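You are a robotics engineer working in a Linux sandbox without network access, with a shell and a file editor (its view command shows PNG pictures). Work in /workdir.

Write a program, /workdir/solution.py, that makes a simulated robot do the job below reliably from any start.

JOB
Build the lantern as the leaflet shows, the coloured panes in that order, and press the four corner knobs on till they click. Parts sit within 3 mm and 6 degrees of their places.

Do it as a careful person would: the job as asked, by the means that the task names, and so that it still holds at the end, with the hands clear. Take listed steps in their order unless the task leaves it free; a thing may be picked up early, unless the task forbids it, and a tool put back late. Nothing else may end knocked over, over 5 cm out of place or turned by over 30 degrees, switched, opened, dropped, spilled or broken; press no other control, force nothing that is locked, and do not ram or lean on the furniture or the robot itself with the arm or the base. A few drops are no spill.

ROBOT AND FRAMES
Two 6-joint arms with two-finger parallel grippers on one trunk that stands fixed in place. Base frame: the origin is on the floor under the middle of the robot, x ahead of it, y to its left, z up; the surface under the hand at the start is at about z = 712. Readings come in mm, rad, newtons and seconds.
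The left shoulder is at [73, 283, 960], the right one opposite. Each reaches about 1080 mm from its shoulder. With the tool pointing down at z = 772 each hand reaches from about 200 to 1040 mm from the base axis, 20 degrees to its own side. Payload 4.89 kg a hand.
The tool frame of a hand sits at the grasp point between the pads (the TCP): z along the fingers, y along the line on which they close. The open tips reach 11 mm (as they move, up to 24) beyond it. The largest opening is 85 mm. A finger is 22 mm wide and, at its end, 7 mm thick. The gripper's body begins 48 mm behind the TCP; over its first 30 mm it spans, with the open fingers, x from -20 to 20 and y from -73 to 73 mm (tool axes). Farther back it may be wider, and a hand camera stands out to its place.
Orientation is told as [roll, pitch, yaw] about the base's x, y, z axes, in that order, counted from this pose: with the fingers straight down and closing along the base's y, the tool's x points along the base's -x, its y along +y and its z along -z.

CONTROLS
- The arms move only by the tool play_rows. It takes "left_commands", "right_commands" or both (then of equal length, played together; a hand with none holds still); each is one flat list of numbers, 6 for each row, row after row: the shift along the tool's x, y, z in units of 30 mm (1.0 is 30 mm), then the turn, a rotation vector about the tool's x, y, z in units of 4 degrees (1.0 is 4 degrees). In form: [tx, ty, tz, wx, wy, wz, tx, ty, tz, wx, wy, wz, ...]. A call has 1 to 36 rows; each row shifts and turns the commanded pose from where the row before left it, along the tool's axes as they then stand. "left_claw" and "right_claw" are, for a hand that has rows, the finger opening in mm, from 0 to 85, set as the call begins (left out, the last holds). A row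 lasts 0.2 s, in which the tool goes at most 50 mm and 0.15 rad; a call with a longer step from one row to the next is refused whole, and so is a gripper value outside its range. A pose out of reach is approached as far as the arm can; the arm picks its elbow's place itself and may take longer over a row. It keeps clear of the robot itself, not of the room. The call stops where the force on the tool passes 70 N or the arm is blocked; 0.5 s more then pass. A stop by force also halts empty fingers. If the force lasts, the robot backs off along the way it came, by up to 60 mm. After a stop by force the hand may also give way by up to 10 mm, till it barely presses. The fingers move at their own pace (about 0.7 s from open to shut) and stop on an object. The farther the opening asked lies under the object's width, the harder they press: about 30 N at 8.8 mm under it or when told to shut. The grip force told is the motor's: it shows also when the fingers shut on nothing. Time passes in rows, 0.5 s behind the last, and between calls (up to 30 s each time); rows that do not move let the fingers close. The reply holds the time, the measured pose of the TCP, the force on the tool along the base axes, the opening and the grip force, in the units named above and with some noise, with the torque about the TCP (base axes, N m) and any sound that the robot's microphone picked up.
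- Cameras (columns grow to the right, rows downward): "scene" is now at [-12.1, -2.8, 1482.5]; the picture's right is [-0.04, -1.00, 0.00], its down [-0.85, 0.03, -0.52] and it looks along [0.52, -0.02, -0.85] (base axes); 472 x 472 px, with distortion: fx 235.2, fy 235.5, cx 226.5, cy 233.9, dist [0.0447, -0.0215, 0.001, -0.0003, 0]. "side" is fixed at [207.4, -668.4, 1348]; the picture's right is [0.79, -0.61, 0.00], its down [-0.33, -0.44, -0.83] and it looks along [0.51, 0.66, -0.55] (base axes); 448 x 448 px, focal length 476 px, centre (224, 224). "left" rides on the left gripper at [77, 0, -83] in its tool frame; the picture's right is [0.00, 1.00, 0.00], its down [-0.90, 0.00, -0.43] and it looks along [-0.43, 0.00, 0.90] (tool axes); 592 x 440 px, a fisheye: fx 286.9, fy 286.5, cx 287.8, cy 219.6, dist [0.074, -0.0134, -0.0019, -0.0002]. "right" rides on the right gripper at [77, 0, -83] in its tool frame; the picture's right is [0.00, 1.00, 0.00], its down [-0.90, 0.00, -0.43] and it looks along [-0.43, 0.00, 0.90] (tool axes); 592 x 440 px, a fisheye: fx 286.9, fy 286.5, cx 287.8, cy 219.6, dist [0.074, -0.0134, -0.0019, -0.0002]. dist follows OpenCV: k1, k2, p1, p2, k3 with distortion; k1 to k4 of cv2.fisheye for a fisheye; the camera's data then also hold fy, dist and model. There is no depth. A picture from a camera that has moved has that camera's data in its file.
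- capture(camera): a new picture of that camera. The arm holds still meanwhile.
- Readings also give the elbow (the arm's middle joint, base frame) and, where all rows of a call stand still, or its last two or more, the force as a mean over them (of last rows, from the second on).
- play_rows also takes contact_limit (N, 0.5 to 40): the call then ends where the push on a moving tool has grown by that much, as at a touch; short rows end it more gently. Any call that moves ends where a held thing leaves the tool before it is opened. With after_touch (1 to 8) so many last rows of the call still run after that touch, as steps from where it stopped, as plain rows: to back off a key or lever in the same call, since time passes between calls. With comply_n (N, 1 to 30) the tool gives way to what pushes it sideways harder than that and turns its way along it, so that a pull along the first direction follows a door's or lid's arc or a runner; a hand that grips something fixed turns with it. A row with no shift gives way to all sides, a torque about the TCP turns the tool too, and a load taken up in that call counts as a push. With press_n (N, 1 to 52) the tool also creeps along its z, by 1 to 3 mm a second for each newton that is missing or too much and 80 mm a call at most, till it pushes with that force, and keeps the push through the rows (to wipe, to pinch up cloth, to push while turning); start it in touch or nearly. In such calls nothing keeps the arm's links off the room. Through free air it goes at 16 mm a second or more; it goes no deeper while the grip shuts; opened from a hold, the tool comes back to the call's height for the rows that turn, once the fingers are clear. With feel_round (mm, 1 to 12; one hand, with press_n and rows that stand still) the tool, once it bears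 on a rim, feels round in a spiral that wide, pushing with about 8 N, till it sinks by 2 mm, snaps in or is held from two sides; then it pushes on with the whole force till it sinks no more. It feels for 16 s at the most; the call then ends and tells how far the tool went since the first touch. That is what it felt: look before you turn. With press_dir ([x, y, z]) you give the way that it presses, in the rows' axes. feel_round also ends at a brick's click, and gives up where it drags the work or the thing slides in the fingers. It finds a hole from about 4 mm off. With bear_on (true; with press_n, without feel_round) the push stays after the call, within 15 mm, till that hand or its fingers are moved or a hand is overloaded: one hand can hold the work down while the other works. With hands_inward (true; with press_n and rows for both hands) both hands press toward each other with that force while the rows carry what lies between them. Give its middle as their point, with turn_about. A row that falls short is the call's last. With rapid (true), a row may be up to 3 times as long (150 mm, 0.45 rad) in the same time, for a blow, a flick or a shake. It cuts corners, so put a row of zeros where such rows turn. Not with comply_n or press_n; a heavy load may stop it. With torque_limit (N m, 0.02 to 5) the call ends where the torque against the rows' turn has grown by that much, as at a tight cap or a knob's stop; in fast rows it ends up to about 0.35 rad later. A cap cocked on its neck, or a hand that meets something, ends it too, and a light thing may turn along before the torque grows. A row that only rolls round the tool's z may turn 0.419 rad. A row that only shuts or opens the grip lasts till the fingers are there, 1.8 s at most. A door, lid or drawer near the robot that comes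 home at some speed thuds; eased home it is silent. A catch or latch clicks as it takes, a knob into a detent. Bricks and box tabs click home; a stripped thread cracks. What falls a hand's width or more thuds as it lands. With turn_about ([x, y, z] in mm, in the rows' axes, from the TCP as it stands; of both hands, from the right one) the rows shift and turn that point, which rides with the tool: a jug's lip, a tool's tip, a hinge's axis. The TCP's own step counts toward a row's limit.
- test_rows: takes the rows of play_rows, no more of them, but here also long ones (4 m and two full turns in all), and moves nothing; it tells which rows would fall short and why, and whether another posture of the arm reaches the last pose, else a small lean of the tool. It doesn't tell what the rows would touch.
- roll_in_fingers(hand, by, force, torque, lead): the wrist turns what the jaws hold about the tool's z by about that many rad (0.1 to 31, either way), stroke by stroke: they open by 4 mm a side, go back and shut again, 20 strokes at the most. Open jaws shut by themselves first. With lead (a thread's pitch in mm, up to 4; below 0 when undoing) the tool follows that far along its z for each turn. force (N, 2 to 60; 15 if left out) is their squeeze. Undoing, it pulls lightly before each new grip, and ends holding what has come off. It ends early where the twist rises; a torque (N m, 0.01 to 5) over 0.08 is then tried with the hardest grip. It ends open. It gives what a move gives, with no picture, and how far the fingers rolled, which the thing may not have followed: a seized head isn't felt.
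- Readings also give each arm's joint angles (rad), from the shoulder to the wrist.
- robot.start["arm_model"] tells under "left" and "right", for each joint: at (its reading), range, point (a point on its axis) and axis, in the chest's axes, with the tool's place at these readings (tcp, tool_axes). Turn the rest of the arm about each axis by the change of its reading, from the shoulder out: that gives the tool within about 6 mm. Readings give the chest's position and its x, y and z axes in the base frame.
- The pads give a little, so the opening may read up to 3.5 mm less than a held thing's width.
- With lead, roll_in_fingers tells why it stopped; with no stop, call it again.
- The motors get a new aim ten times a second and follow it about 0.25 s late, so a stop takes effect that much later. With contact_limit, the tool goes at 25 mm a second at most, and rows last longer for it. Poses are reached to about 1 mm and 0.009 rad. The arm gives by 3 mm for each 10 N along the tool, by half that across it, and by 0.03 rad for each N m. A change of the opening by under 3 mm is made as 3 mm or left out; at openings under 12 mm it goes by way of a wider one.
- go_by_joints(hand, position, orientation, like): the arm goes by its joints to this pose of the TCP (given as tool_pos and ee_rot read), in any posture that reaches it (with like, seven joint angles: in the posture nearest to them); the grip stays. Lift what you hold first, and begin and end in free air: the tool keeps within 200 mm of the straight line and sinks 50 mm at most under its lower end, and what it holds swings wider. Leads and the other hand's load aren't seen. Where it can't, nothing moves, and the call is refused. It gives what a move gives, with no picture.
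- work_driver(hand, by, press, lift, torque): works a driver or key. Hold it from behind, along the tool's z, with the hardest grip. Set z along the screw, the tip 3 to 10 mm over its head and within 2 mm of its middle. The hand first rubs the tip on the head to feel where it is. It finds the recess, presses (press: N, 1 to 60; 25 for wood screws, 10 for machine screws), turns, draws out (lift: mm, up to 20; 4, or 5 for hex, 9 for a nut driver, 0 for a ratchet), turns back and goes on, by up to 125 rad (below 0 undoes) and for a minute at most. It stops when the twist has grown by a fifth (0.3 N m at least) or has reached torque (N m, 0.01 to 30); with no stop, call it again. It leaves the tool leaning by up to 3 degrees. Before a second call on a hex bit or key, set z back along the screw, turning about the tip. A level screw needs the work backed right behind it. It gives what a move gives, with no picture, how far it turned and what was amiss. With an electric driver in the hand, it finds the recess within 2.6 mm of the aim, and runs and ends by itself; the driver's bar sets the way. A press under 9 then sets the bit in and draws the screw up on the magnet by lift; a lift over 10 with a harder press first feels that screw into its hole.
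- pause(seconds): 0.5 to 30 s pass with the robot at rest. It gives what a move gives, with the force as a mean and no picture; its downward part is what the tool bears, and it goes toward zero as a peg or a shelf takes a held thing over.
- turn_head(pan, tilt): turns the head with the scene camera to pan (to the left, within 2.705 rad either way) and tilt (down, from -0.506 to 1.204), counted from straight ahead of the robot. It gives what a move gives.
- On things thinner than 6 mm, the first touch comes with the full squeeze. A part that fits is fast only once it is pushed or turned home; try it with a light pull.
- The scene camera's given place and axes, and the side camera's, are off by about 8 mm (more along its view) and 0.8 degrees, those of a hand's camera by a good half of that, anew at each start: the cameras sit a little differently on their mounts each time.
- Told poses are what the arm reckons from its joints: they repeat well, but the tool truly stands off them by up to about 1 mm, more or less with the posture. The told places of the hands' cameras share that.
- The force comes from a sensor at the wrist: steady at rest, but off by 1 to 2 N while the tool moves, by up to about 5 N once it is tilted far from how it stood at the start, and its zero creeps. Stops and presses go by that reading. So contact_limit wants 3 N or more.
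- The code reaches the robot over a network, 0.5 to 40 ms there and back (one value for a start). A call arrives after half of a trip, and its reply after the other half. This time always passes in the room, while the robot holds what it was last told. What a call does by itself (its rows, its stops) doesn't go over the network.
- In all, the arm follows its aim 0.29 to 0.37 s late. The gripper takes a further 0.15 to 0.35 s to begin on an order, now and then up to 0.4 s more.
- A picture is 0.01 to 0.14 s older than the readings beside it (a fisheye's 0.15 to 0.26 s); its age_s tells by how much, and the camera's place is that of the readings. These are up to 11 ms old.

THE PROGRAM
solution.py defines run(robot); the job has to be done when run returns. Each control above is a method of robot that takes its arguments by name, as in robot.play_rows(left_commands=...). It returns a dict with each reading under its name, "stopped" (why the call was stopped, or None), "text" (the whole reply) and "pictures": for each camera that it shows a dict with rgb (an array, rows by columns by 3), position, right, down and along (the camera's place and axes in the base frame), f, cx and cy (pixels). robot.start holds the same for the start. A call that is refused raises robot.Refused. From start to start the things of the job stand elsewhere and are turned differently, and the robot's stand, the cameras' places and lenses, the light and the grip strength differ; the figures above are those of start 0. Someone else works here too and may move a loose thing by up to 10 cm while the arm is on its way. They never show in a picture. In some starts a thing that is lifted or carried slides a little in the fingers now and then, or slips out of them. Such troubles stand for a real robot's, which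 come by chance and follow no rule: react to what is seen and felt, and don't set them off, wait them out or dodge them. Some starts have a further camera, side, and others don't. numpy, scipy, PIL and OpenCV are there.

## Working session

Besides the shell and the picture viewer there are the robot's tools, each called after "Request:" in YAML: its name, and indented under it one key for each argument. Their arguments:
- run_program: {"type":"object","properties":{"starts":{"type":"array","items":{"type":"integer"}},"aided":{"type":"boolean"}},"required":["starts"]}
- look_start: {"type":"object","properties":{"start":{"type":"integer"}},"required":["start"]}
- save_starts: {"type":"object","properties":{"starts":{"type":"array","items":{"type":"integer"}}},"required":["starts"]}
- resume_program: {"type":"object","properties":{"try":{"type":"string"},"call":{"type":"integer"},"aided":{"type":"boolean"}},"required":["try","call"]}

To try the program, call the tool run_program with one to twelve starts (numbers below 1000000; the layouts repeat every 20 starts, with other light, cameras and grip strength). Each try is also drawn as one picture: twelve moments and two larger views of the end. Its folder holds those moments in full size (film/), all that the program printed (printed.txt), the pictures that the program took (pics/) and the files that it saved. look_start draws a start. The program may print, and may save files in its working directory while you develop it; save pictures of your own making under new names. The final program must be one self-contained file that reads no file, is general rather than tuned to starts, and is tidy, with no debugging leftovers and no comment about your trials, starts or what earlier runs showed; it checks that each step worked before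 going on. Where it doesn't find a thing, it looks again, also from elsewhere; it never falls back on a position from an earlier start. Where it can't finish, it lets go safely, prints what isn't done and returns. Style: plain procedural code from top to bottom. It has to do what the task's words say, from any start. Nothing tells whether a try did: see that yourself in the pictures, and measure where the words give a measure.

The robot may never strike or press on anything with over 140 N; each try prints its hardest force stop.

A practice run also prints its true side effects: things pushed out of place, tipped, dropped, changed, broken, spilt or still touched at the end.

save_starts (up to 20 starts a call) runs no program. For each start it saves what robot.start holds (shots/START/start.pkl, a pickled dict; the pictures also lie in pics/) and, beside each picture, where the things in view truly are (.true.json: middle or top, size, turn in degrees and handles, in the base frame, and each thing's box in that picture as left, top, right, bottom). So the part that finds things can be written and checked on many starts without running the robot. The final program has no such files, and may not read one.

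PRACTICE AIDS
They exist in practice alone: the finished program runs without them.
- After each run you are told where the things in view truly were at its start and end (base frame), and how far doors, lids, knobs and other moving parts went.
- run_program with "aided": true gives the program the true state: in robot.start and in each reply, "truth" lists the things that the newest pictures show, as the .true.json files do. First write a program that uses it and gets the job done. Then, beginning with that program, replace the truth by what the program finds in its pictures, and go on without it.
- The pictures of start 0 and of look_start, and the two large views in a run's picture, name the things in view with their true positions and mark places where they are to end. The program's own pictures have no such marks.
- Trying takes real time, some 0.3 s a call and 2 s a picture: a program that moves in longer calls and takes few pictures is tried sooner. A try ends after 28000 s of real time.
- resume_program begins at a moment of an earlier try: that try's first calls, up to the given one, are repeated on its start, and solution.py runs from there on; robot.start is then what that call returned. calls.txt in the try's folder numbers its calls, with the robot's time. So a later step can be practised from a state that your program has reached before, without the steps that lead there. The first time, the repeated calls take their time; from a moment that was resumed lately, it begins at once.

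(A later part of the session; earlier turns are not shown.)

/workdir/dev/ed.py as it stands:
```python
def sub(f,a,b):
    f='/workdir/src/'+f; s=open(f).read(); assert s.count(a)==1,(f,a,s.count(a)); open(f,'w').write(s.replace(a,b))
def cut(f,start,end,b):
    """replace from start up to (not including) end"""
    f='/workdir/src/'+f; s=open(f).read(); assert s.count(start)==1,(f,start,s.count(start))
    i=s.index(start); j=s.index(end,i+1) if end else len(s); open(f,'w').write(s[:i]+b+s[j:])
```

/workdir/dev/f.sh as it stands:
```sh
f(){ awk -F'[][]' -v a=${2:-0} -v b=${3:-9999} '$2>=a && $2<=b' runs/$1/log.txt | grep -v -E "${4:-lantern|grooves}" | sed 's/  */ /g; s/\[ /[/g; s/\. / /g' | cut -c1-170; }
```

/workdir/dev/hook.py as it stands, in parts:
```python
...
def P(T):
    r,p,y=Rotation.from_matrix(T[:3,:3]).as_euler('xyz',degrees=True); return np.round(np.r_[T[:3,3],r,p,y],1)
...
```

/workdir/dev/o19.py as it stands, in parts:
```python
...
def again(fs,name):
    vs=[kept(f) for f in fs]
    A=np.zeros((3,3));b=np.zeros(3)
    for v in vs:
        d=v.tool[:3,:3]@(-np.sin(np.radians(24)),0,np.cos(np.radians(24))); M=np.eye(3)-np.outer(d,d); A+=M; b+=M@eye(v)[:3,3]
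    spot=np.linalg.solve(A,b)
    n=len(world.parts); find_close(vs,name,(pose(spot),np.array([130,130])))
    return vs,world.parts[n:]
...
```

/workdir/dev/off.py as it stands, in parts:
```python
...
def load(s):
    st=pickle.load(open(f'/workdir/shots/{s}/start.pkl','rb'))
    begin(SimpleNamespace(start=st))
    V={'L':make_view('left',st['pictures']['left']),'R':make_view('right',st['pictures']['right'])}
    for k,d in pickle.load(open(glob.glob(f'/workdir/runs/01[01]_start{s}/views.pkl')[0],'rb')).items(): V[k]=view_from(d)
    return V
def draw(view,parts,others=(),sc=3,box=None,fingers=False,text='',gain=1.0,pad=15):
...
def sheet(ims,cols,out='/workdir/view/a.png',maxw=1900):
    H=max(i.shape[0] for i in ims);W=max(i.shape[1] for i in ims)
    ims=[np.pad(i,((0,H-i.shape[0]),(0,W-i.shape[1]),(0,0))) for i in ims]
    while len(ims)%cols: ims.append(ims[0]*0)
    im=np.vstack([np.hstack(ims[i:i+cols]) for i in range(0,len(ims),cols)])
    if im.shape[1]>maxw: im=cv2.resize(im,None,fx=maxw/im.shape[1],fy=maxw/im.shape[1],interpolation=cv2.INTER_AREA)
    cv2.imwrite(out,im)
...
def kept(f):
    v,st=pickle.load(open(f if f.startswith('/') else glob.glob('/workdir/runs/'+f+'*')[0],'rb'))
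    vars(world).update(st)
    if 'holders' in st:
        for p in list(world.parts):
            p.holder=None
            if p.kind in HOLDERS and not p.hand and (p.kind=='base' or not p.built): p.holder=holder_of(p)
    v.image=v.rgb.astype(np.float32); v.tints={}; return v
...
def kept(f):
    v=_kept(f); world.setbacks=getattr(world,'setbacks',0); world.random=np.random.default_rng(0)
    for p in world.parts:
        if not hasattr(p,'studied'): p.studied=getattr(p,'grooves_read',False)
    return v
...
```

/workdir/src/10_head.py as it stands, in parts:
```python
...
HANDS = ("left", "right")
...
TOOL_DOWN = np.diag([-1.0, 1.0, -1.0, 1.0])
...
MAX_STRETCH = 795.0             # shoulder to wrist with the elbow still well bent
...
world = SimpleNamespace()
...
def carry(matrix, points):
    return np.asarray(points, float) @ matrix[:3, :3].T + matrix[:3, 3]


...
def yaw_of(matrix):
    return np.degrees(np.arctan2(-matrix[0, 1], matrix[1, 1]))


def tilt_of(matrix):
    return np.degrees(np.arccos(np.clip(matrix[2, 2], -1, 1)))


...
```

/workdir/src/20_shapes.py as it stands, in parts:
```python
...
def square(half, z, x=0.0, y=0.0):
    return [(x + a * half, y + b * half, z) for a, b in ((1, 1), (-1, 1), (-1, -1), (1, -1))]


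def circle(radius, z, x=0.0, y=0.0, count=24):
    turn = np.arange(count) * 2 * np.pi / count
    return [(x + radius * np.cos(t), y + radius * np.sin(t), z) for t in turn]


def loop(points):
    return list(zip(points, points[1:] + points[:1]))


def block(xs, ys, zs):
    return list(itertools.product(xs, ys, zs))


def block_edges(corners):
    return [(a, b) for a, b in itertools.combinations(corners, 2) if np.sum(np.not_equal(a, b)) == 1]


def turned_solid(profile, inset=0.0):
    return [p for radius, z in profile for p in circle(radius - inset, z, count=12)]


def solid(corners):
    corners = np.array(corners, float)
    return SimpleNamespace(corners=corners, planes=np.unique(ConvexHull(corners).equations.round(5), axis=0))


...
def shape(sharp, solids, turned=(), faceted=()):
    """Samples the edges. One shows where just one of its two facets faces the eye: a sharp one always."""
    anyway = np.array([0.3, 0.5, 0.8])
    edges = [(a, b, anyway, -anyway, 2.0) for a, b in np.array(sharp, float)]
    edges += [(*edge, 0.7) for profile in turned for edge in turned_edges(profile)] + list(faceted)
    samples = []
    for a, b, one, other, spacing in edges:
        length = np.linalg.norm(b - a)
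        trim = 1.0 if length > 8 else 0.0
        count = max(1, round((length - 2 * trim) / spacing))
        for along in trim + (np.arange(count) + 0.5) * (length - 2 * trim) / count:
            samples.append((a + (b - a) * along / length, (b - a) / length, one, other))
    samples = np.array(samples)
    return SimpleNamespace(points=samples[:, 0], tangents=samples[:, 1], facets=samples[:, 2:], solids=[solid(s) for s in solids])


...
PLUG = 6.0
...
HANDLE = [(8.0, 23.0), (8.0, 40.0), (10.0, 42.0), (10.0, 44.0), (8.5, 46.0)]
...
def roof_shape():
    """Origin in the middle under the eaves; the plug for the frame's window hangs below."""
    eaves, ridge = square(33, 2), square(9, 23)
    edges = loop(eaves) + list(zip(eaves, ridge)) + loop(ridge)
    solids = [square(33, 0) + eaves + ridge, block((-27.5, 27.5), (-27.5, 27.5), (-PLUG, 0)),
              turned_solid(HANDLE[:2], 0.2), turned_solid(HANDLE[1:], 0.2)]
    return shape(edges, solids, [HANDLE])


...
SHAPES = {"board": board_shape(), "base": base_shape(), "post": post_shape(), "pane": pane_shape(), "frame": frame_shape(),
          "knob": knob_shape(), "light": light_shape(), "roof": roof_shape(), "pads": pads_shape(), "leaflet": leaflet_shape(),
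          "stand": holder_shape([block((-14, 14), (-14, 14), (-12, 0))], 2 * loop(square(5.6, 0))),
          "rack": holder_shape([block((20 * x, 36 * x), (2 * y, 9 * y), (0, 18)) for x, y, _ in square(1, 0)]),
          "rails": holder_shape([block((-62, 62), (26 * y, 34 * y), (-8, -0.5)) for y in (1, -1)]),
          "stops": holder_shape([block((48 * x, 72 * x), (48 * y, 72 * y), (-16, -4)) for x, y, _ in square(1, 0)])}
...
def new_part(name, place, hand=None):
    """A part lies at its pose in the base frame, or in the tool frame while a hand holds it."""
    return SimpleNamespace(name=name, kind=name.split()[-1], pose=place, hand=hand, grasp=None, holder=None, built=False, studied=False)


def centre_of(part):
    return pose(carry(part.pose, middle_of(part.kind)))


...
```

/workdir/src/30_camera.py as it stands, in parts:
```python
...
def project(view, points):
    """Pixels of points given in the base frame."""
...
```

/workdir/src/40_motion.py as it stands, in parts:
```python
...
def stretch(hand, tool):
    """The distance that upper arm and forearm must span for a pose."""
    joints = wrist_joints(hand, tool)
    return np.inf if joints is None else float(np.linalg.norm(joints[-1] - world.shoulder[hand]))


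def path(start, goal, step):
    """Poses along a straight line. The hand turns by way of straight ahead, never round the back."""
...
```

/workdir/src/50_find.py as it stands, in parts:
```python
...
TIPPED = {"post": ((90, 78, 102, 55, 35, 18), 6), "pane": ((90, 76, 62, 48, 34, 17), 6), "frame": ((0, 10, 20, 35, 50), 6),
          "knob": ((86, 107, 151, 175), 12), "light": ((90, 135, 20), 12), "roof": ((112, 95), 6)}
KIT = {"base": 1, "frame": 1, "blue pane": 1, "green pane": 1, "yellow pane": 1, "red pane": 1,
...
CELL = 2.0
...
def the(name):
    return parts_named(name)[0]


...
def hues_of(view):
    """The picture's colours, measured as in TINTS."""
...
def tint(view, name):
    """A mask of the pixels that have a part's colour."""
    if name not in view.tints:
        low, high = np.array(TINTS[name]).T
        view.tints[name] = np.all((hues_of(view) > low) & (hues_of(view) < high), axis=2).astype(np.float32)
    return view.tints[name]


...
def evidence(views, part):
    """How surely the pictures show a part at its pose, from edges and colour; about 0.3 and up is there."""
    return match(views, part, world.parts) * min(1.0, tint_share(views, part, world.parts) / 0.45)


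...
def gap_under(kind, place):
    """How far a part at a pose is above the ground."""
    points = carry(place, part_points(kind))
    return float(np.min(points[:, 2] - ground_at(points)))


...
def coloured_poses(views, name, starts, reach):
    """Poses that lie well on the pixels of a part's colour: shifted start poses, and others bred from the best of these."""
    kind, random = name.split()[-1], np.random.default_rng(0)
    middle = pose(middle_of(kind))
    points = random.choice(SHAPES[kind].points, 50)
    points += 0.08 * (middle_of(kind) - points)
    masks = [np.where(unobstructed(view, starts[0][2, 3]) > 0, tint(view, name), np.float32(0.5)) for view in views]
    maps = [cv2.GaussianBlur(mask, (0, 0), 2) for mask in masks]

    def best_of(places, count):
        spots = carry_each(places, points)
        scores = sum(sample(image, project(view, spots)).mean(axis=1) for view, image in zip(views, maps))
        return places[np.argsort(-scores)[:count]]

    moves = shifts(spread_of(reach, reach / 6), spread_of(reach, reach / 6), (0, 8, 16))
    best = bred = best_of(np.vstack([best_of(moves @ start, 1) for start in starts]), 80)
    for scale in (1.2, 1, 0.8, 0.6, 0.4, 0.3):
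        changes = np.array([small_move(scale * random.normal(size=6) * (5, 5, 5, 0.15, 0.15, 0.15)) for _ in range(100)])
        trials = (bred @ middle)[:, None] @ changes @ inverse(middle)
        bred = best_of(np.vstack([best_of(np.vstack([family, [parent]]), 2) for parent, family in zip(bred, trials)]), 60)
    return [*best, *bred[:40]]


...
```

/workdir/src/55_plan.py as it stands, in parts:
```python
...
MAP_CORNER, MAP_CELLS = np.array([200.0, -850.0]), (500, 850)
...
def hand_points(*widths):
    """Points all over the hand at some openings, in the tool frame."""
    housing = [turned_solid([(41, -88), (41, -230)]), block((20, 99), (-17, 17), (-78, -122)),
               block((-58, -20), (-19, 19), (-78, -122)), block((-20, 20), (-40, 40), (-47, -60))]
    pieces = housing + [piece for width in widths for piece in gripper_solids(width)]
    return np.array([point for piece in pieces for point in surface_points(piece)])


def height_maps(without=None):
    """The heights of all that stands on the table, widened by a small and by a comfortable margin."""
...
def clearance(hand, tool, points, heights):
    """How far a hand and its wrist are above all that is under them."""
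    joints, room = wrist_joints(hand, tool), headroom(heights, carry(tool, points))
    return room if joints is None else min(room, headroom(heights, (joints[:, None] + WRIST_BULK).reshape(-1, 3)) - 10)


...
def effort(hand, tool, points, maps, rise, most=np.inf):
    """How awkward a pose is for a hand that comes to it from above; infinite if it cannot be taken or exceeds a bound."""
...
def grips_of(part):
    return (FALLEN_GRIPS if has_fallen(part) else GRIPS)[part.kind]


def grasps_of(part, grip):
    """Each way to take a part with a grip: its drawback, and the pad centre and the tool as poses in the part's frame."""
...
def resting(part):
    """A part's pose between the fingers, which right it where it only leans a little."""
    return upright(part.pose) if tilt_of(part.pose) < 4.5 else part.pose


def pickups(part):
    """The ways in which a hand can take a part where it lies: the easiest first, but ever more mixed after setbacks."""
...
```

```bash
cd /workdir; python3 dev/sum.py 028 | cut -c1-700; for s in 54 44 58 72 79 57; do echo $s; grep -E "NOWAY|TRUE" runs/028_start$s/log.txt | tail -3 | cut -c1-170; done
```

```text
40: poL1 poL1 poL1 slid[0,0,3,0,1,0] SLIP@121 t90 again@131 relay@131 t90 again@162 t0 again@191 poL1 DROP li@239 t0 again@249 liR1 slid[-4,0,6,0,1,0] blR1 grR1 yeR1 reR1 frL1 SLIP@410 t81 again@428 t0 again@454 knL1 * DROP kn@500 t81 again@520 relay@520 t81 again@547 t0 again@573 knL1 * knL1 * knR1 * roR1 slid[1,0,11,0,0,4] DONE 693 t 1233.1 cpu 214
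44: poL1 slid[1,0,12,0,0,0] poL1 poR14 poL1 liR1 blR1 grR1 yeL1 t2 again@295 reR1 frL1 knL1 * knL1(h0.33) * knL1 * t0 again@449 DROP kn@461 t108 again@480 relay@480 t81 again@505 t0 again@531 knR1 * DROP ro@578 again@711 UNFINISHED@829 no roof is to be seen
54: poL1 poL1 poR1 poL2 slid[0,0,3,0,0,0] liR1 blR1 grR1 yeL3 reR1 frL1 knL1 * t0 again@349 t0 again@367 knL1 * knL1 * knR1 * DROP ro@472 t119 again@494 noway@494 t119 again@606 noway@606 t119 again@668 noway@668 again@817 noway@882 t119 again@1007 noway@1007 again@1167 noway@1192 t119 again@1198 noway@1198 again@1336 UNFINISHED@1493 no roof is to be seen
57: poL1 poL1 poL2 poL1 SLIP@152 t0 again@162 SLIP@173 liR1 blR1 grR1 yeR1 reR1 DROP fr@296 t69 again@308 t69 again@335 t69 again@362 t69 again@389 again@538 t66 again@567 t66 again@577 t66 again@603 t68 again@662 t68 again@721 t70 again@755 t73 again@781 t75 again@807 t174 again@826 frL3 knL1 slid[0,0,-3,0,0,0] * DROP kn@902 t81 again@922 noway@922 t0 again@932 noway@932 knR5(h0.34) * noway@978 knL1 * noway@1011 t81 again@1020 noway@1020 t81 again@1030 noway@1030 t81 again@1040 noway@1040 t81 again@1050 noway@1050 t81 again@1060 noway@1060 t81 again@1070 noway@1070 t81 again@1080 noway@1080 t81 again@1090 noway@1090 t81 again@1100 noway@1100 t81 again@1110 noway@1110 t81 again@1120 noway@11
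58: poL1 poL1 SLIP@99 t14 again@110 poR12 DROP po@201 t90 again@218 t0 again@246 poR1 liR1 blR1 grR1 yeR1 reR1 frR1 t0 again@442 knR1 * knL1 * knR1 * knR2 * DROP ro@580 t39 again@731 noway@731 t39 again@770 noway@770 t39 again@832 noway@832 t39 again@870 noway@870 t39 again@946 noway@946 t39 again@993 noway@993 t39 again@1005 noway@1005 t39 again@1017 noway@1017 t39 again@1096 noway@1096 t39 again@1272 t39 again@1361 noway@1361 t39 again@1426 noway@1426 t39 again@1477 noway@1477 t39 again@1517 noway@1517 t39 again@1529 noway@1529 t39 again@1578 noway@1578 t39 again@1671 noway@1671 t39 again@1745 noway@1745 t39 again@1757 noway@1757 t39 again@1769 UNFINISHED@1769 a roof would not go into its 
63: poR2 poR1 poR3 poL1(c0.44) liR1 blR1 grR1 yeR1 reR1 DROP fr@282 t0 again@292 DROP fr@302 t0 again@312 frR1 knL1 * knR1 * knR1 * knR1 * roR1 DONE 484 t 797.9 cpu 84
72: poL1 poL2 poR3 poL2 liR1 blR1 grR1 yeR1 reR1 DROP fr@292 t69 again@302 t69 again@325 t69 again@331 t69 again@337 t69 again@343 t69 again@366 t69 again@389 t69 again@395 t69 again@420 t69 again@445 t69 again@469 t69 again@475 t69 again@501 t69 again@524 t69 again@547 t69 again@570 t69 again@576 t69 again@582 t69 again@606 t69 again@629 UNFINISHED@629 a frame would not go into its place
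79: poL1 DROP po@74 t0 again@85 poR1 poL1 slid[1,0,2,0,0,0] poL1 slid[0,0,22,0,0,0] liR1 DROP bl@204 t71 again@214 noway@214 t71 again@220 noway@220 t71 again@226 noway@226 t71 again@232 noway@232 t71 again@238 noway@238 t71 again@244 noway@244 t71 again@250 noway@250 t71 again@256 noway@256 t71 again@262 noway@262 t71 again@268 noway@268 t71 again@274 noway@274 t71 again@280 noway@280 t71 again@286 noway@286 t71 again@292 noway@292 t71 again@298 noway@298 t71 again@304 noway@304 t71 again@310 noway@310 t71 again@316 noway@316 t71 again@322 noway@322 t71 again@328 UNFINISHED@328 a blue pane would not go into its place
54
[1192] NOWAY roof [ 550.9 -240.5  749.3  113.4    0.7  125.9]
[1198] TRUE roof [568.0, -226.0, 739.0] 115.0 119 EST [ 566.46 -227.67  737.85]
[1198] NOWAY roof [ 550.1 -235.4  746.4  174.6   64.6 -160.6]
44
[480] TRUE knob [572.0, 112.0, 727.0] -124.0 108 EST [571.41 110.8  726.44]
[505] TRUE knob [498.0, 129.0, 727.0] -91.0 81 EST [497.95 128.81 726.95]
[531] TRUE knob [577.0, 101.0, 728.0] -136.0 0 EST [577.28 101.24 727.69]
58
[1757] TRUE roof [744.0, -92.0, 754.0] 172.0 39 EST [ 727.86 -109.39  753.39]
[1757] NOWAY roof [ 741.2 -122.4  760.7  114.4   27.8 -122.3]
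[1769] TRUE roof [744.0, -92.0, 754.0] 172.0 39 EST [ 742.16 -104.4   760.9 ]
72
[582] TRUE frame [642.0, -180.0, 776.0] -170.0 69 EST [ 642.69 -180.41  774.74]
[606] TRUE frame [642.0, -180.0, 776.0] -170.0 69 EST [ 643.12 -180.53  773.83]
[629] TRUE frame [642.0, -180.0, 776.0] -170.0 69 EST [ 642.59 -180.65  774.52]
79
[322] TRUE blue pane [640.0, -91.0, 734.0] -149.0 71 EST [639.39 -90.77 733.88]
[322] NOWAY blue pane [617.4 -54.4 748.7 109.2  -0.1  31.1]
[328] TRUE blue pane [640.0, -91.0, 734.0] -149.0 71 EST [639.77 -90.68 734.05]
57
[1198] TRUE knob [714.0, 40.0, 727.0] -35.0 81 EST [714.42  39.57 727.2 ]
[1198] NOWAY knob [ 722.5   45.4  726.5    0.    86.  -144.4]
[1208] TRUE knob [714.0, 40.0, 727.0] -35.0 81 EST [714.65  39.99 727.53]
```

```bash
cd /workdir; cat > dev/o20.py <<'E'
exec(open('/workdir/dev/o19.py').read())
def last(run,name,call):
    fs=sorted(glob.glob(f"/workdir/runs/{run}/k{call:03d}_{name.replace(' ','_')}_i?.pkl")); vs,ps=again(fs,name); return vs,(ps[0] if ps else None)
def plot(part,extra=(),sc=3,r=190):
    c=centre_of(part)[:3,3]; h=height_maps(None)[0]
    i,j=np.round((c[:2]-MAP_CORNER)/CELL).astype(int); n=int(r/CELL)
    im=cv2.applyColorMap(np.clip((h[i-n:i+n,j-n:j+n]-712)*2,0,255).astype(np.uint8),cv2.COLORMAP_VIRIDIS)
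    im=cv2.resize(im,None,fx=sc,fy=sc,interpolation=cv2.INTER_NEAREST)
    for pts,col in [(carry(part.pose,SHAPES[part.kind].points),(0,0,255)),*extra]:
        for p in pts: cv2.circle(im,tuple(np.round(((p[:2]-MAP_CORNER)/CELL-(i-n,j-n)+.5)[::-1]*sc).astype(int).tolist()),0,col,-1)
    return np.ascontiguousarray(im[::-1,::-1])
CASES=[('028_start54','roof',494),('028_start54','roof',1198),('028_start58','roof',731),('028_start72','frame',302),('028_start79','blue pane',214),('028_start57','knob',1198)]
E
cat > /tmp/a1.py <<'E'
exec(open('/workdir/dev/o20.py').read())
ims=[];im2=[]
for c in CASES:
    vs,p=last(*c)
    if p is None: print(c,None); continue
    w=pickups(p); print(c,P(p.pose),round(tilt_of(p.pose)),'ev',round(evidence(vs,p),2),'B',P(the('base').pose)[:2],len(w),[ (round(x.cost),x.hand) for x in w[:2]])
    ims.append(plot(p,sc=2,r=150)); s=project(vs[1],centre_of(p)[:3,3]); im2.append(draw(vs[1],[p],world.parts,sc=1,box=[s[0]-150,s[1]-150,s[0]+150,s[1]+150]))
sheet(ims+im2,len(ims))
E
timeout 500 python3 -u /tmp/a1.py
```

```text
('028_start54', 'roof', 494) [582.48 -33.61 766.2  112.71   1.64 103.41] 113 ev 0.44 B [605.87 -50.89] 0 []
('028_start54', 'roof', 1198) [ 552.82 -234.15  747.94  178.74  -61.49   25.16] 118 ev 0.63 B [605.87 -50.89] 0 []
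('028_start58', 'roof', 731) [ 741.29 -101.39  764.24  159.03  -61.38 -167.03] 117 ev 0.6 B [ 654.67 -101.07] 0 []
('028_start72', 'frame', 302) [ 642.05 -176.32  772.56  -68.78   -0.28 -170.15] 69 ev 0.67 B [ 655.87 -100.61] 0 []
('028_start79', 'blue pane', 214) [ 661.53 -126.81  719.22   70.41   -0.13 -148.68] 70 ev 0.84 B [655.17  -0.45] 0 []
('028_start57', 'knob', 1198) [ 722.57   45.32  726.52    0.01   85.97 -144.6 ] 86 ev 0.64 B [654.56 -50.51] 0 []
```

View /workdir/view/a.png

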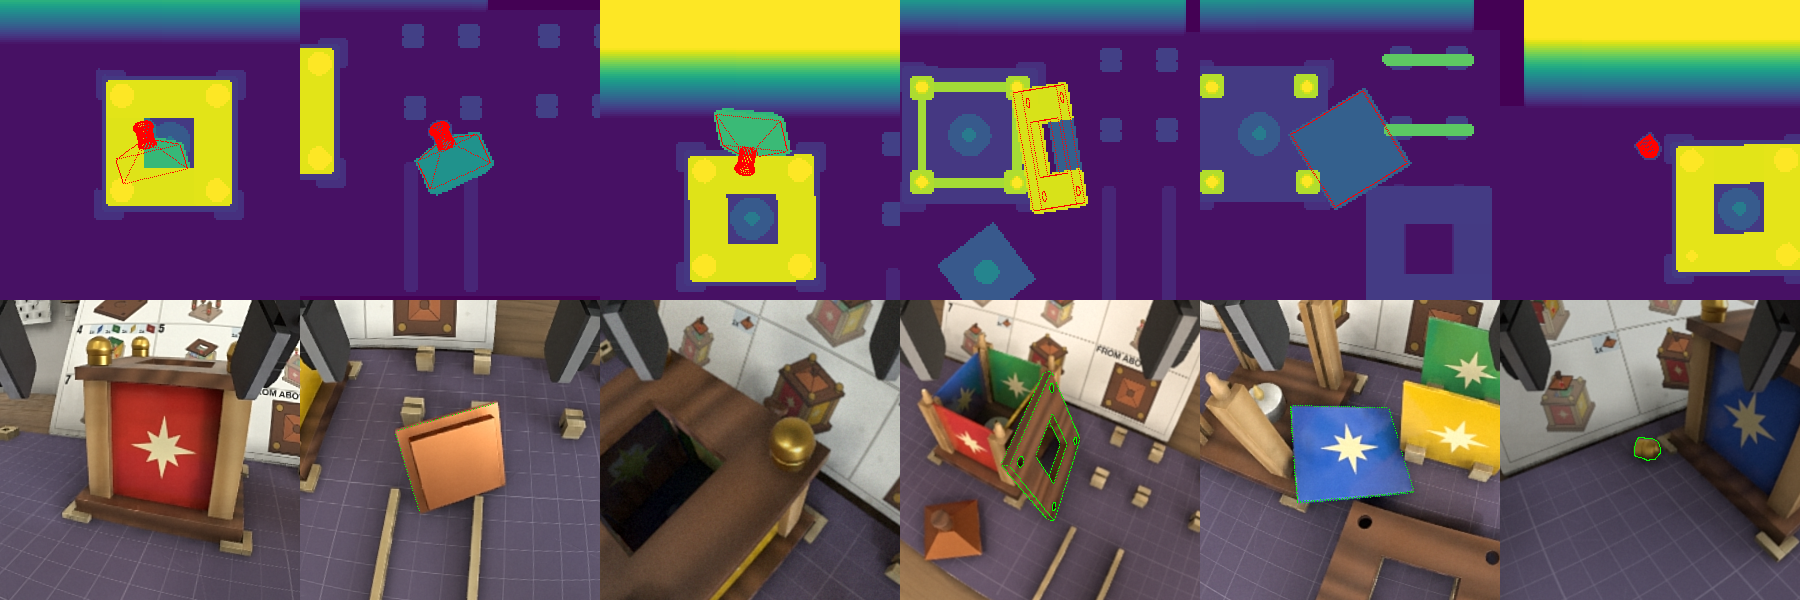

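```bash
cd /workdir; cat >> dev/o20.py <<'E'
def why(part):
    maps,place=height_maps(part),resting(part)
    for grip in grips_of(part):
        pts=hand_points(grip.width,grip.opening); C=Counter(); best=[]
        for (d,c,t),h in itertools.product(list(grasps_of(part,grip)),HANDS):
            T=place@t; tilt=np.degrees(np.arccos(-T[2,2]))
            if tilt>66: C['tilt']+=1
            elif abs(yaw_of(T))>150: C['yaw']+=1
            elif stretch(h,T)>MAX_STRETCH: C['reach']+=1
            else:
                cl=clearance(h,T,pts,maps[0]); C['clash' if cl<.3 else 'ok' if effort(h,T,pts,maps,130)<np.inf else 'other']+=1; best.append((round(cl,1),h,P(T@TOOL_DOWN)))
        print(part.name,dict(C),sorted(best,key=lambda b:-b[0])[:2])
def cached(c):
    f=f'/tmp/case_{c[0]}_{c[2]}.pkl'
    if not os.path.exists(f):
        vs,p=last(*c); pickle.dump(p.pose,open(f,'wb'))
    fs=sorted(glob.glob(f"/workdir/runs/{c[0]}/k{c[2]:03d}_{c[1].replace(' ','_')}_i?.pkl")); vs=[kept(x) for x in fs]
    p=new_part(c[1],pickle.load(open(f,'rb'))); world.parts.append(p); return vs,p
E
cat > /tmp/a2.py <<'E'
exec(open('/workdir/dev/o20.py').read())
for c in [CASES[i] for i in (1,3,4,5)]:
    vs,p=cached(c); print(c,'gap',gap_under(p.kind,p.pose)); why(p)
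E
timeout 500 python3 -u /tmp/a2.py
```

```text
('028_start54', 'roof', 1198) gap -0.35496081862231676
roof {'yaw': 158, 'reach': 55, 'clash': 251} [(-7.2, 'left', array([ 585.18, -219.71,  747.77,   -0.61,  -10.  ,   24.16])), (-7.2, 'right', array([ 585.18, -219.71,  747.77,   -0.61,  -10.  ,   24.16]))]
('028_start72', 'frame', 302) gap -1.665894734667745
frame {'tilt': 8} []
('028_start79', 'blue pane', 214) gap -0.29076478742001655
blue pane {} []
blue pane {'clash': 569, 'reach': 103} [(-25.4, 'left', array([ 650.91, -109.27,  739.36,   -0.13,   10.  ,  -58.7 ])), (-25.4, 'right', array([ 650.91, -109.27,  739.36,   -0.13,   10.  ,  -58.7 ]))]
('028_start57', 'knob', 1198) gap -0.018894306479978695
knob {'clash': 114, 'reach': 54} [(-16.1, 'left', array([715.24,  40.11, 747.16,  -0.  ,  10.  ,  35.39])), (-16.1, 'right', array([715.24,  40.11, 747.16,  -0.  ,  10.  ,  35.39]))]
knob {'clash': 138, 'yaw': 24, 'reach': 6} [(-1.4, 'left', array([714.7 ,  42.77, 747.82,   0.  , -20.  , -94.61])), (-1.4, 'right', array([714.7 ,  42.77, 747.82,   0.  , -20.  , -94.61]))]
```

```bash
cd /workdir; . dev/f.sh; f 028_start54 470 610 "lantern|grooves|probe" | head -40; f 028_start44 576 720 "lantern|grooves|probe" | head -30; ls runs/028_start54/k[456]*roof* runs/028_start44/k[56]*roof* | sed 's/.*\///' | tr '\n' ' '
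```

```text
[472] DROPPED roof [577.5 -99.1 876.4 -0.3 -0.9 -0.3] B [605.9 -50.9]
[474] LOST roof 0.0
[483] stray roof [581.1 -95.3] [35.7 28.63] 0.16 [580.4 -89.1 873.6 112.7 -0.2 -21.6] 112.71
[483] stray roof [549.2 -29 ] [21 7.] 0.16 [565 -67 767.4 175.2 82.4 -61.2] 97.54
[483] stray roof [550.1 -74 ] [12 6.] 0.57 [596.2 -25.8 765.5 -177.9 58 -6.1] 121.94
[483] stray roof [597.2 -7 ] [13 5.] 0.37 [565.3 -43.3 775 -134.4 61.1 -76.8] 109.79
[483] found roof 0.57 [596.2 -25.8 765.5 -177.9 58 -6.1]
[494] stray roof [579.5 -82.5] [44.66 31.32] 0.17 [574.8 -102.8 861 -0.1 0.1 -165.7] 0.13
[494] stray roof [554.5 -48 ] [40.29 9.93] 0.18 [580 -13.5 776.6 149.9 87.9 4.4] 91.79
[494] stray roof [613.4 -8.3] [33 6.] 0.42 [581.8 -33 767.2 -113.1 -3.8 -77.6] 113.05
[494] found roof 0.42 [581.8 -33 767.2 -113.1 -3.8 -77.6]
[494] TRUE roof [568.0, -226.0, 739.0] 115.0 119 EST [599.9 -29.59 759.41]
[494] tilt 113.05
[494] AGAIN roof
[494] NOWAY roof [581.8 -33 767.2 -113.1 -3.8 -77.6]
[506] stray roof [552.9 -49.6] [41 8.] 0.03 [557.8 -48.9 775.5 -146.3 16.6 165.3] 142.89
[523] stray roof [556.5 -233.7] [35.47 18.61] 0.2 [580.1 -224.4 748.3 -176.3 67.1 17 ] 112.85
[530] stray roof [503.8 -119.8] [12 3.] 0.26 [559.7 -88.6 767.6 138.2 18 -172.1] 135.13
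[530] stray roof [562 -228.5] [37.22 30.07] 0.15 [574.7 -222.4 749.4 113.3 0.5 -82.2] 113.26
[542] stray roof [667.8 -107 ] [5 3.] 0.0 [678.7 -110.9 880.6 95.2 9.6 94.1] 95.11
[542] stray roof [554 -49.6] [41 8.] 0.06 [572 -12.4 778.5 95.4 -14.8 -40.3] 95.19
[551] stray roof [509.9 -20.8] [17 3.] 0.13 [524 -46.5 763 95.1 -51.1 77.2] 93.22
[551] stray roof [551 -50.5] [41 8.] 0.18 [553.9 -45.6 765.9 -175 65.9 -25.9] 113.99
[551] stray roof [545.8 -218.5] [23 15.] 0.15 [567 -209.5 749.7 171.1 -64.2 -145.5] 115.51
[570] stray roof [509.8 -72.8] [21 3.] 0.33 [534 -68.2 762.9 -103 84.6 -85.9] 91.21
[570] stray roof [560.7 -232 ] [33.97 28.8 ] 0.18 [576.7 -222.5 747.6 112.5 2.8 -64 ] 112.47
[570] stray roof [550.8 -60.8] [33 7.] 0.21 [567.9 -43.4 769.6 -176 64.9 -39.7] 115.0
[577] stray roof [563 -225.9] [33.82 32.64] 0.13 [562.4 -228.2 756.2 113.7 12.6 -94 ] 113.08
[593] stray roof [696.3 -50.7] [6.88 3.75] 0.04 [754.4 -37.3 796.2 177.3 39.6 65.4] 140.28
[593] stray roof [557.6 -237.4] [33.74 19.68] 0.42 [543.1 -240 762.6 153.8 7.7 114.3] 152.76
[593] stray roof [549.8 -40.9] [15 8.] 0.34 [568.1 -59 766.3 111.8 -1.7 -162.9] 111.76
[593] stray roof [546.9 -73.1] [10.4 8 ] 0.31 [568.3 -63 766 175.8 66.7 -76 ] 113.22
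[593] found roof 0.42 [543.1 -240 762.6 153.8 7.7 114.3]
[600] stray roof [563.7 -225.8] [34.99 32.3 ] 0.33 [546.5 -235.9 750.6 -174.8 67.9 -162.2] 112.0
[606] stray roof [615.1 -150.1] [13.47 8.35] 0.0 [651.4 -184.2 902.6 -137.5 7.2 107.5] 137.05
[606] stray roof [559.2 -230.7] [32.07 24.76] 0.5 [552.6 -233.5 750.8 174 66.6 -156.2] 113.26
[606] stray roof [580.3 -199.9] [10.43 4.22] 0.14 [544.8 -254.1 753.1 -140.7 -85.7 38.9] 93.35
[606] found roof 0.5 [552.6 -233.5 750.8 174 66.6 -156.2]
[606] TRUE roof [568.0, -226.0, 739.0] 115.0 119 EST [568.41 -224.21 742.88]
[606] tilt 113.26
[578] DROPPED roof [549.2 -66.7 873.2 -0.1 -0.2 0.9] B [605.2 -49.2]
[580] LOST roof 20.0
[588] stray roof [702.1 -82.5] [8 4.] 0.06 [724.2 -49.8 790.3 167.3 38.5 179.2] 139.71
[588] stray roof [550.2 -47.3] [38 8.] 0.39 [557.2 -41.2 780 167.3 15.6 -85.9] 159.93
[611] stray roof [552.5 -47.1] [40 7.] 0.02 [562.4 -30.2 771.3 89.9 7.8 -48.7] 89.93
[617] stray roof [379.3 -163.5] [39.19 32.27] 0.34 [378.2 -185.7 750.2 109.8 12.1 178.3] 109.35
[644] stray roof [553.4 -50.4] [39.14 7.96] 0.43 [546 -90.6 783.3 92.8 -19.1 102.8] 92.66
[652] stray roof [379.7 -164.5] [38.63 31.04] 0.31 [374.9 -175.5 748.5 -150 48.8 -34.2] 124.78
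[668] stray roof [698.2 -47.4] [7 4.] 0.04 [654.5 -62.4 880.3 -113.7 1.2 -61.2] 113.74
[668] stray roof [548.8 -39.3] [16 7.] 0.36 [569.1 -53.5 764.1 178.9 66.6 -83.4] 113.44
[668] stray roof [547.8 -70.3] [11 4.] 0.31 [565.6 -63.9 768.6 -163.8 -64.2 101.1] 114.69
[677] stray roof [676 -102.4] [6 4.] 0.0 [612.1 -76.9 882.3 177.1 66.3 -121.3] 113.71
[677] stray roof [552.5 -48.1] [40 8.] 0.23 [542.7 -42.2 768.9 124.2 13.3 -131 ] 123.16
[683] stray roof [381.3 -171.9] [38 24.08] 0.23 [378.1 -191.5 758.4 -131.5 43.8 -66.6] 118.56
[699] stray roof [701.1 -83.5] [9 3.] 0.0 [717.8 -71.6 882.9 169.6 70.9 -153.1] 108.74
[699] stray roof [550 -46.1] [40 8.] 0.14 [558.1 -62.7 766.2 -114.5 -4.4 26.8] 114.42
[699] stray roof [403.1 -172.2] [12 11.] 0.26 [373.5 -182.1 747.8 177.5 66.3 -72.3] 113.63
[705] stray roof [552.5 -49.1] [39 7.] 0.18 [545.3 -55.2 766.1 -142.3 -33.3 -119.6] 131.44
[711] stray roof [380.8 -170.5] [37.05 25.67] 0.11 [368.7 -153.7 745.3 164.7 58.1 80.7] 120.64
[711] AGAIN roof
k568_roof_h.pkl k571_roof_g.pkl k588_roof_i0.pkl k588_roof_i1.pkl k588_roof_i2.pkl k597_roof_o0.pkl k597_roof_o1.pkl k597_roof_o2.pkl k597_roof_o3.pkl k604_roof_i0.pkl k604_roof_i1.pkl k604_roof_i2.pkl k611_roof_i0.pkl k611_roof_i1.pkl k611_roof_i2.pkl k617_roof_i0.pkl k617_roof_i1.pkl k617_roof_i2.pkl k626_roof_o0.pkl k626_roof_o1.pkl k626_roof_o2.pkl k626_roof_o3.pkl k633_roof_i0.pkl k633_roof_i1.pkl k633_roof_i2.pkl k644_roof_i0.pkl k644_roof_i1.pkl k644_roof_i2.pkl k652_roof_i0.pkl k652_roof_i1.pkl k652_roof_i2.pkl k661_roof_o0.pkl k661_roof_o1.pkl k661_roof_o2.pkl k661_roof_o3.pkl k668_roof_i0.pkl k668_roof_i1.pkl k668_roof_i2.pkl k677_roof_i0.pkl k677_roof_i1.pkl k677_roof_i2.pkl k683_roof_i0.pkl k683_roof_i1.pkl k683_roof_i2.pkl k692_roof_o0.pkl k692_roof_o1.pkl k692_roof_o2.pkl k692_roof_o3.pkl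 k699_roof_i0.pkl k699_roof_i1.pkl k699_roof_i2.pkl k463_roof_h.pkl k466_roof_g.pkl k483_roof_i0.pkl k483_roof_i1.pkl k483_roof_i2.pkl k494_roof_i0.pkl k494_roof_i1.pkl k494_roof_i2.pkl k506_roof_i0.pkl k506_roof_i1.pkl k506_roof_i2.pkl k516_roof_o0.pkl k516_roof_o1.pkl k516_roof_o2.pkl k516_roof_o3.pkl k523_roof_i0.pkl k523_roof_i1.pkl k523_roof_i2.pkl k530_roof_i0.pkl k530_roof_i1.pkl k530_roof_i2.pkl k542_roof_i0.pkl k542_roof_i1.pkl k542_roof_i2.pkl k551_roof_i0.pkl k551_roof_i1.pkl k551_roof_i2.pkl k562_roof_o0.pkl k562_roof_o1.pkl k562_roof_o2.pkl k562_roof_o3.pkl k570_roof_i0.pkl k570_roof_i1.pkl k570_roof_i2.pkl k577_roof_i0.pkl k577_roof_i1.pkl k577_roof_i2.pkl k586_roof_o0.pkl k586_roof_o1.pkl k586_roof_o2.pkl k586_roof_o3.pkl k593_roof_i0.pkl k593_roof_i1.pkl k593_roof_i2.pkl k600_roof_i0.pkl k600_roof_i1.pkl k600_roof_i2.pkl k606_roof_i0.pkl k606_roof_i1.pkl k606_roof_i2.pkl k612_roof_i0.pkl k612_roof_i1.pkl k612_roof_i2.pkl k622_roof_o0.pkl k622_roof_o1.pkl k622_roof_o2.pkl k622_roof_o3.pkl k629_roof_i0.pkl k629_roof_i1.pkl k629_roof_i2.pkl k636_roof_i0.pkl k636_roof_i1.pkl k636_roof_i2.pkl k642_roof_i0.pkl k642_roof_i1.pkl k642_roof_i2.pkl k653_roof_o0.pkl k653_roof_o1.pkl k653_roof_o2.pkl k653_roof_o3.pkl k661_roof_i0.pkl k661_roof_i1.pkl k661_roof_i2.pkl k668_roof_i0.pkl k668_roof_i1.pkl k668_roof_i2.pkl k674_roof_i0.pkl k674_roof_i1.pkl k674_roof_i2.pkl k686_roof_o0.pkl k686_roof_o1.pkl k686_roof_o2.pkl k686_roof_o3.pkl k693_roof_i0.pkl k693_roof_i1.pkl k693_roof_i2.pkl 
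```

```bash
cd /workdir; cat > /tmp/a3.py <<'E'
exec(open('/workdir/dev/o20.py').read())
ims=[]
for run,call,c in (('028_start54',483,(578,-95,865)),('028_start54',530,(568,-226,739)),('028_start44',617,(374,-163,733))):
    row=[];row2=[]
    for f in sorted(glob.glob(f'/workdir/runs/{run}/k{call}_roof_i?.pkl')):
        v=kept(f); s=project(v,np.array(c,float)); b=[s[0]-75,s[1]-75,s[0]+75,s[1]+75]
        row.append(draw(v,[],sc=2,box=b)); m=SimpleNamespace(**vars(v)); m.image=v.image*(0.25+0.75*tint(v,'roof')[...,None]); row2.append(draw(m,[],sc=2,box=b))
        print(run,call,hues_of(v)[int(s[1])-3:int(s[1])+3,int(s[0])-3:int(s[0])+3].mean((0,1)))
    ims+=row+row2
sheet(ims,6)
E
timeout 500 python3 -u /tmp/a3.py
```

```text
028_start54 483 [ 0.37 -0.77  0.23]
028_start54 483 [ 0.43 -0.86 -0.3 ]
028_start54 483 [ 0.39 -0.75  0.11]
028_start54 530 [ 0.51 -0.85 -0.14]
028_start54 530 [ 0.36 -0.74  0.4 ]
028_start54 530 [ 0.28 -0.64  0.58]
028_start44 617 [ 0.41 -0.76  0.05]
028_start44 617 [ 0.49 -0.83 -0.16]
028_start44 617 [ 0.58 -0.97 -0.41]
```

View /workdir/view/a.png

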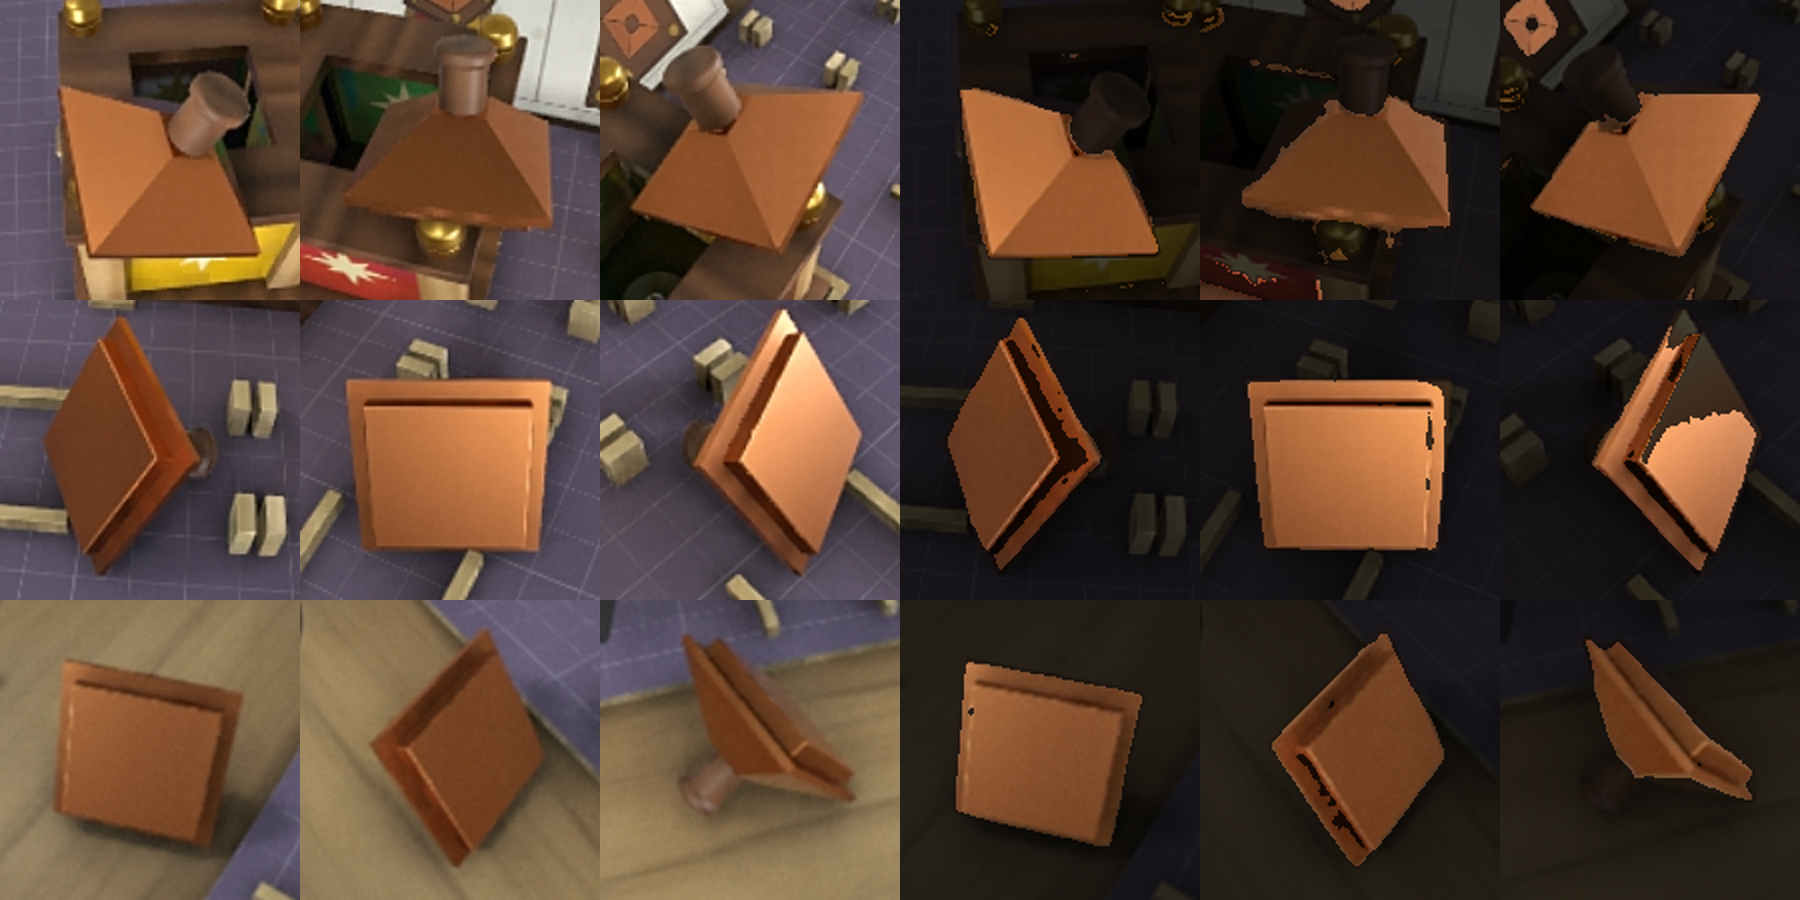

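```bash
cd /workdir; cp -r src /tmp/src_c7; cat > /tmp/e1.py <<'E'
exec(open('/workdir/dev/ed.py').read())
sub('20_shapes.py','''    edges = loop(eaves) + list(zip(eaves, ridge)) + loop(ridge)
    solids = [square(33, 0) + eaves + ridge, block((-27.5, 27.5), (-27.5, 27.5), (-PLUG, 0)),
              turned_solid(HANDLE[:2], 0.2), turned_solid(HANDLE[1:], 0.2)]
''','''    plug = block((-27.5, 27.5), (-27.5, 27.5), (-PLUG, 0))
    edges = loop(eaves) + list(zip(eaves, ridge)) + loop(ridge) + loop(square(33, 0)) + block_edges(plug)
    solids = [square(33, 0) + eaves + ridge, plug, turned_solid(HANDLE[:2], 0.2), turned_solid(HANDLE[1:], 0.2)]
''')
sub('20_shapes.py','''    return SimpleNamespace(points=samples[:, 0], tangents=samples[:, 1], facets=samples[:, 2:], solids=[solid(s) for s in solids])''',
'''    return SimpleNamespace(points=samples[:, 0], tangents=samples[:, 1], facets=samples[:, 2:],
                           sharp=np.all(samples[:, 2] == anyway, axis=1), solids=[solid(s) for s in solids])''')
sub('50_find.py','random.choice(SHAPES[kind].points, 50)','random.choice(SHAPES[kind].points[SHAPES[kind].sharp], 50)')
sub('50_find.py','"roof": ((112, 95), 6)','"roof": ((119, 100, 45, 20), 6)')
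E
python3 /tmp/e1.py; cat > /tmp/a4.py <<'E'
exec(open('/workdir/dev/o20.py').read())
for run,calls in (('028_start54',(483,494,523,530,551,570,577,593,600,606)),('028_start44',(588,617,652,683,711)),('028_start58',(731,770,832))):
  for call in calls:
    t=time.time(); vs,p=last(run,'roof',call)
    print(run,call,None if p is None else (P(centre_of(p))[:3],round(tilt_of(p.pose)),round(evidence(vs,p),2)),round(time.time()-t))
E
timeout 570 python3 -u /tmp/a4.py
```

```text
028_start54 483 (array([590.  , -97.14, 870.2 ]), 26, np.float64(0.65)) 13
028_start54 494 None 24
028_start54 523 (array([ 569.07, -226.92,  738.89]), 120, np.float64(0.57)) 8
028_start54 530 (array([ 569.  , -226.98,  738.51]), 118, np.float64(0.71)) 16
028_start54 551 (array([ 569.23, -226.85,  738.32]), 119, np.float64(0.66)) 25
028_start54 570 (array([ 568.71, -226.69,  739.11]), 119, np.float64(0.59)) 33
028_start54 577 (array([ 568.82, -226.97,  739.  ]), 118, np.float64(0.69)) 9
028_start54 593 (array([ 568.51, -226.35,  739.37]), 119, np.float64(0.58)) 31
028_start54 600 (array([ 569.13, -226.79,  738.55]), 118, np.float64(0.73)) 9
028_start54 606 (array([ 568.96, -226.11,  738.99]), 118, np.float64(0.68)) 16
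028_start44 588 None 14
028_start44 617 (array([ 372.24, -158.93,  732.2 ]), 120, np.float64(0.61)) 7
028_start44 652 (array([ 372.13, -158.99,  732.59]), 119, np.float64(0.58)) 8
028_start44 683 (array([ 372.23, -159.27,  732.31]), 119, np.float64(0.57)) 8
028_start44 711 (array([ 372.08, -159.27,  732.6 ]), 119, np.float64(0.54)) 8
028_start58 731 None 16
028_start58 770 (array([745.31, -92.87, 753.95]), 38, np.float64(0.53)) 16
028_start58 832 (array([745.15, -94.44, 755.39]), 38, np.float64(0.67)) 16
```

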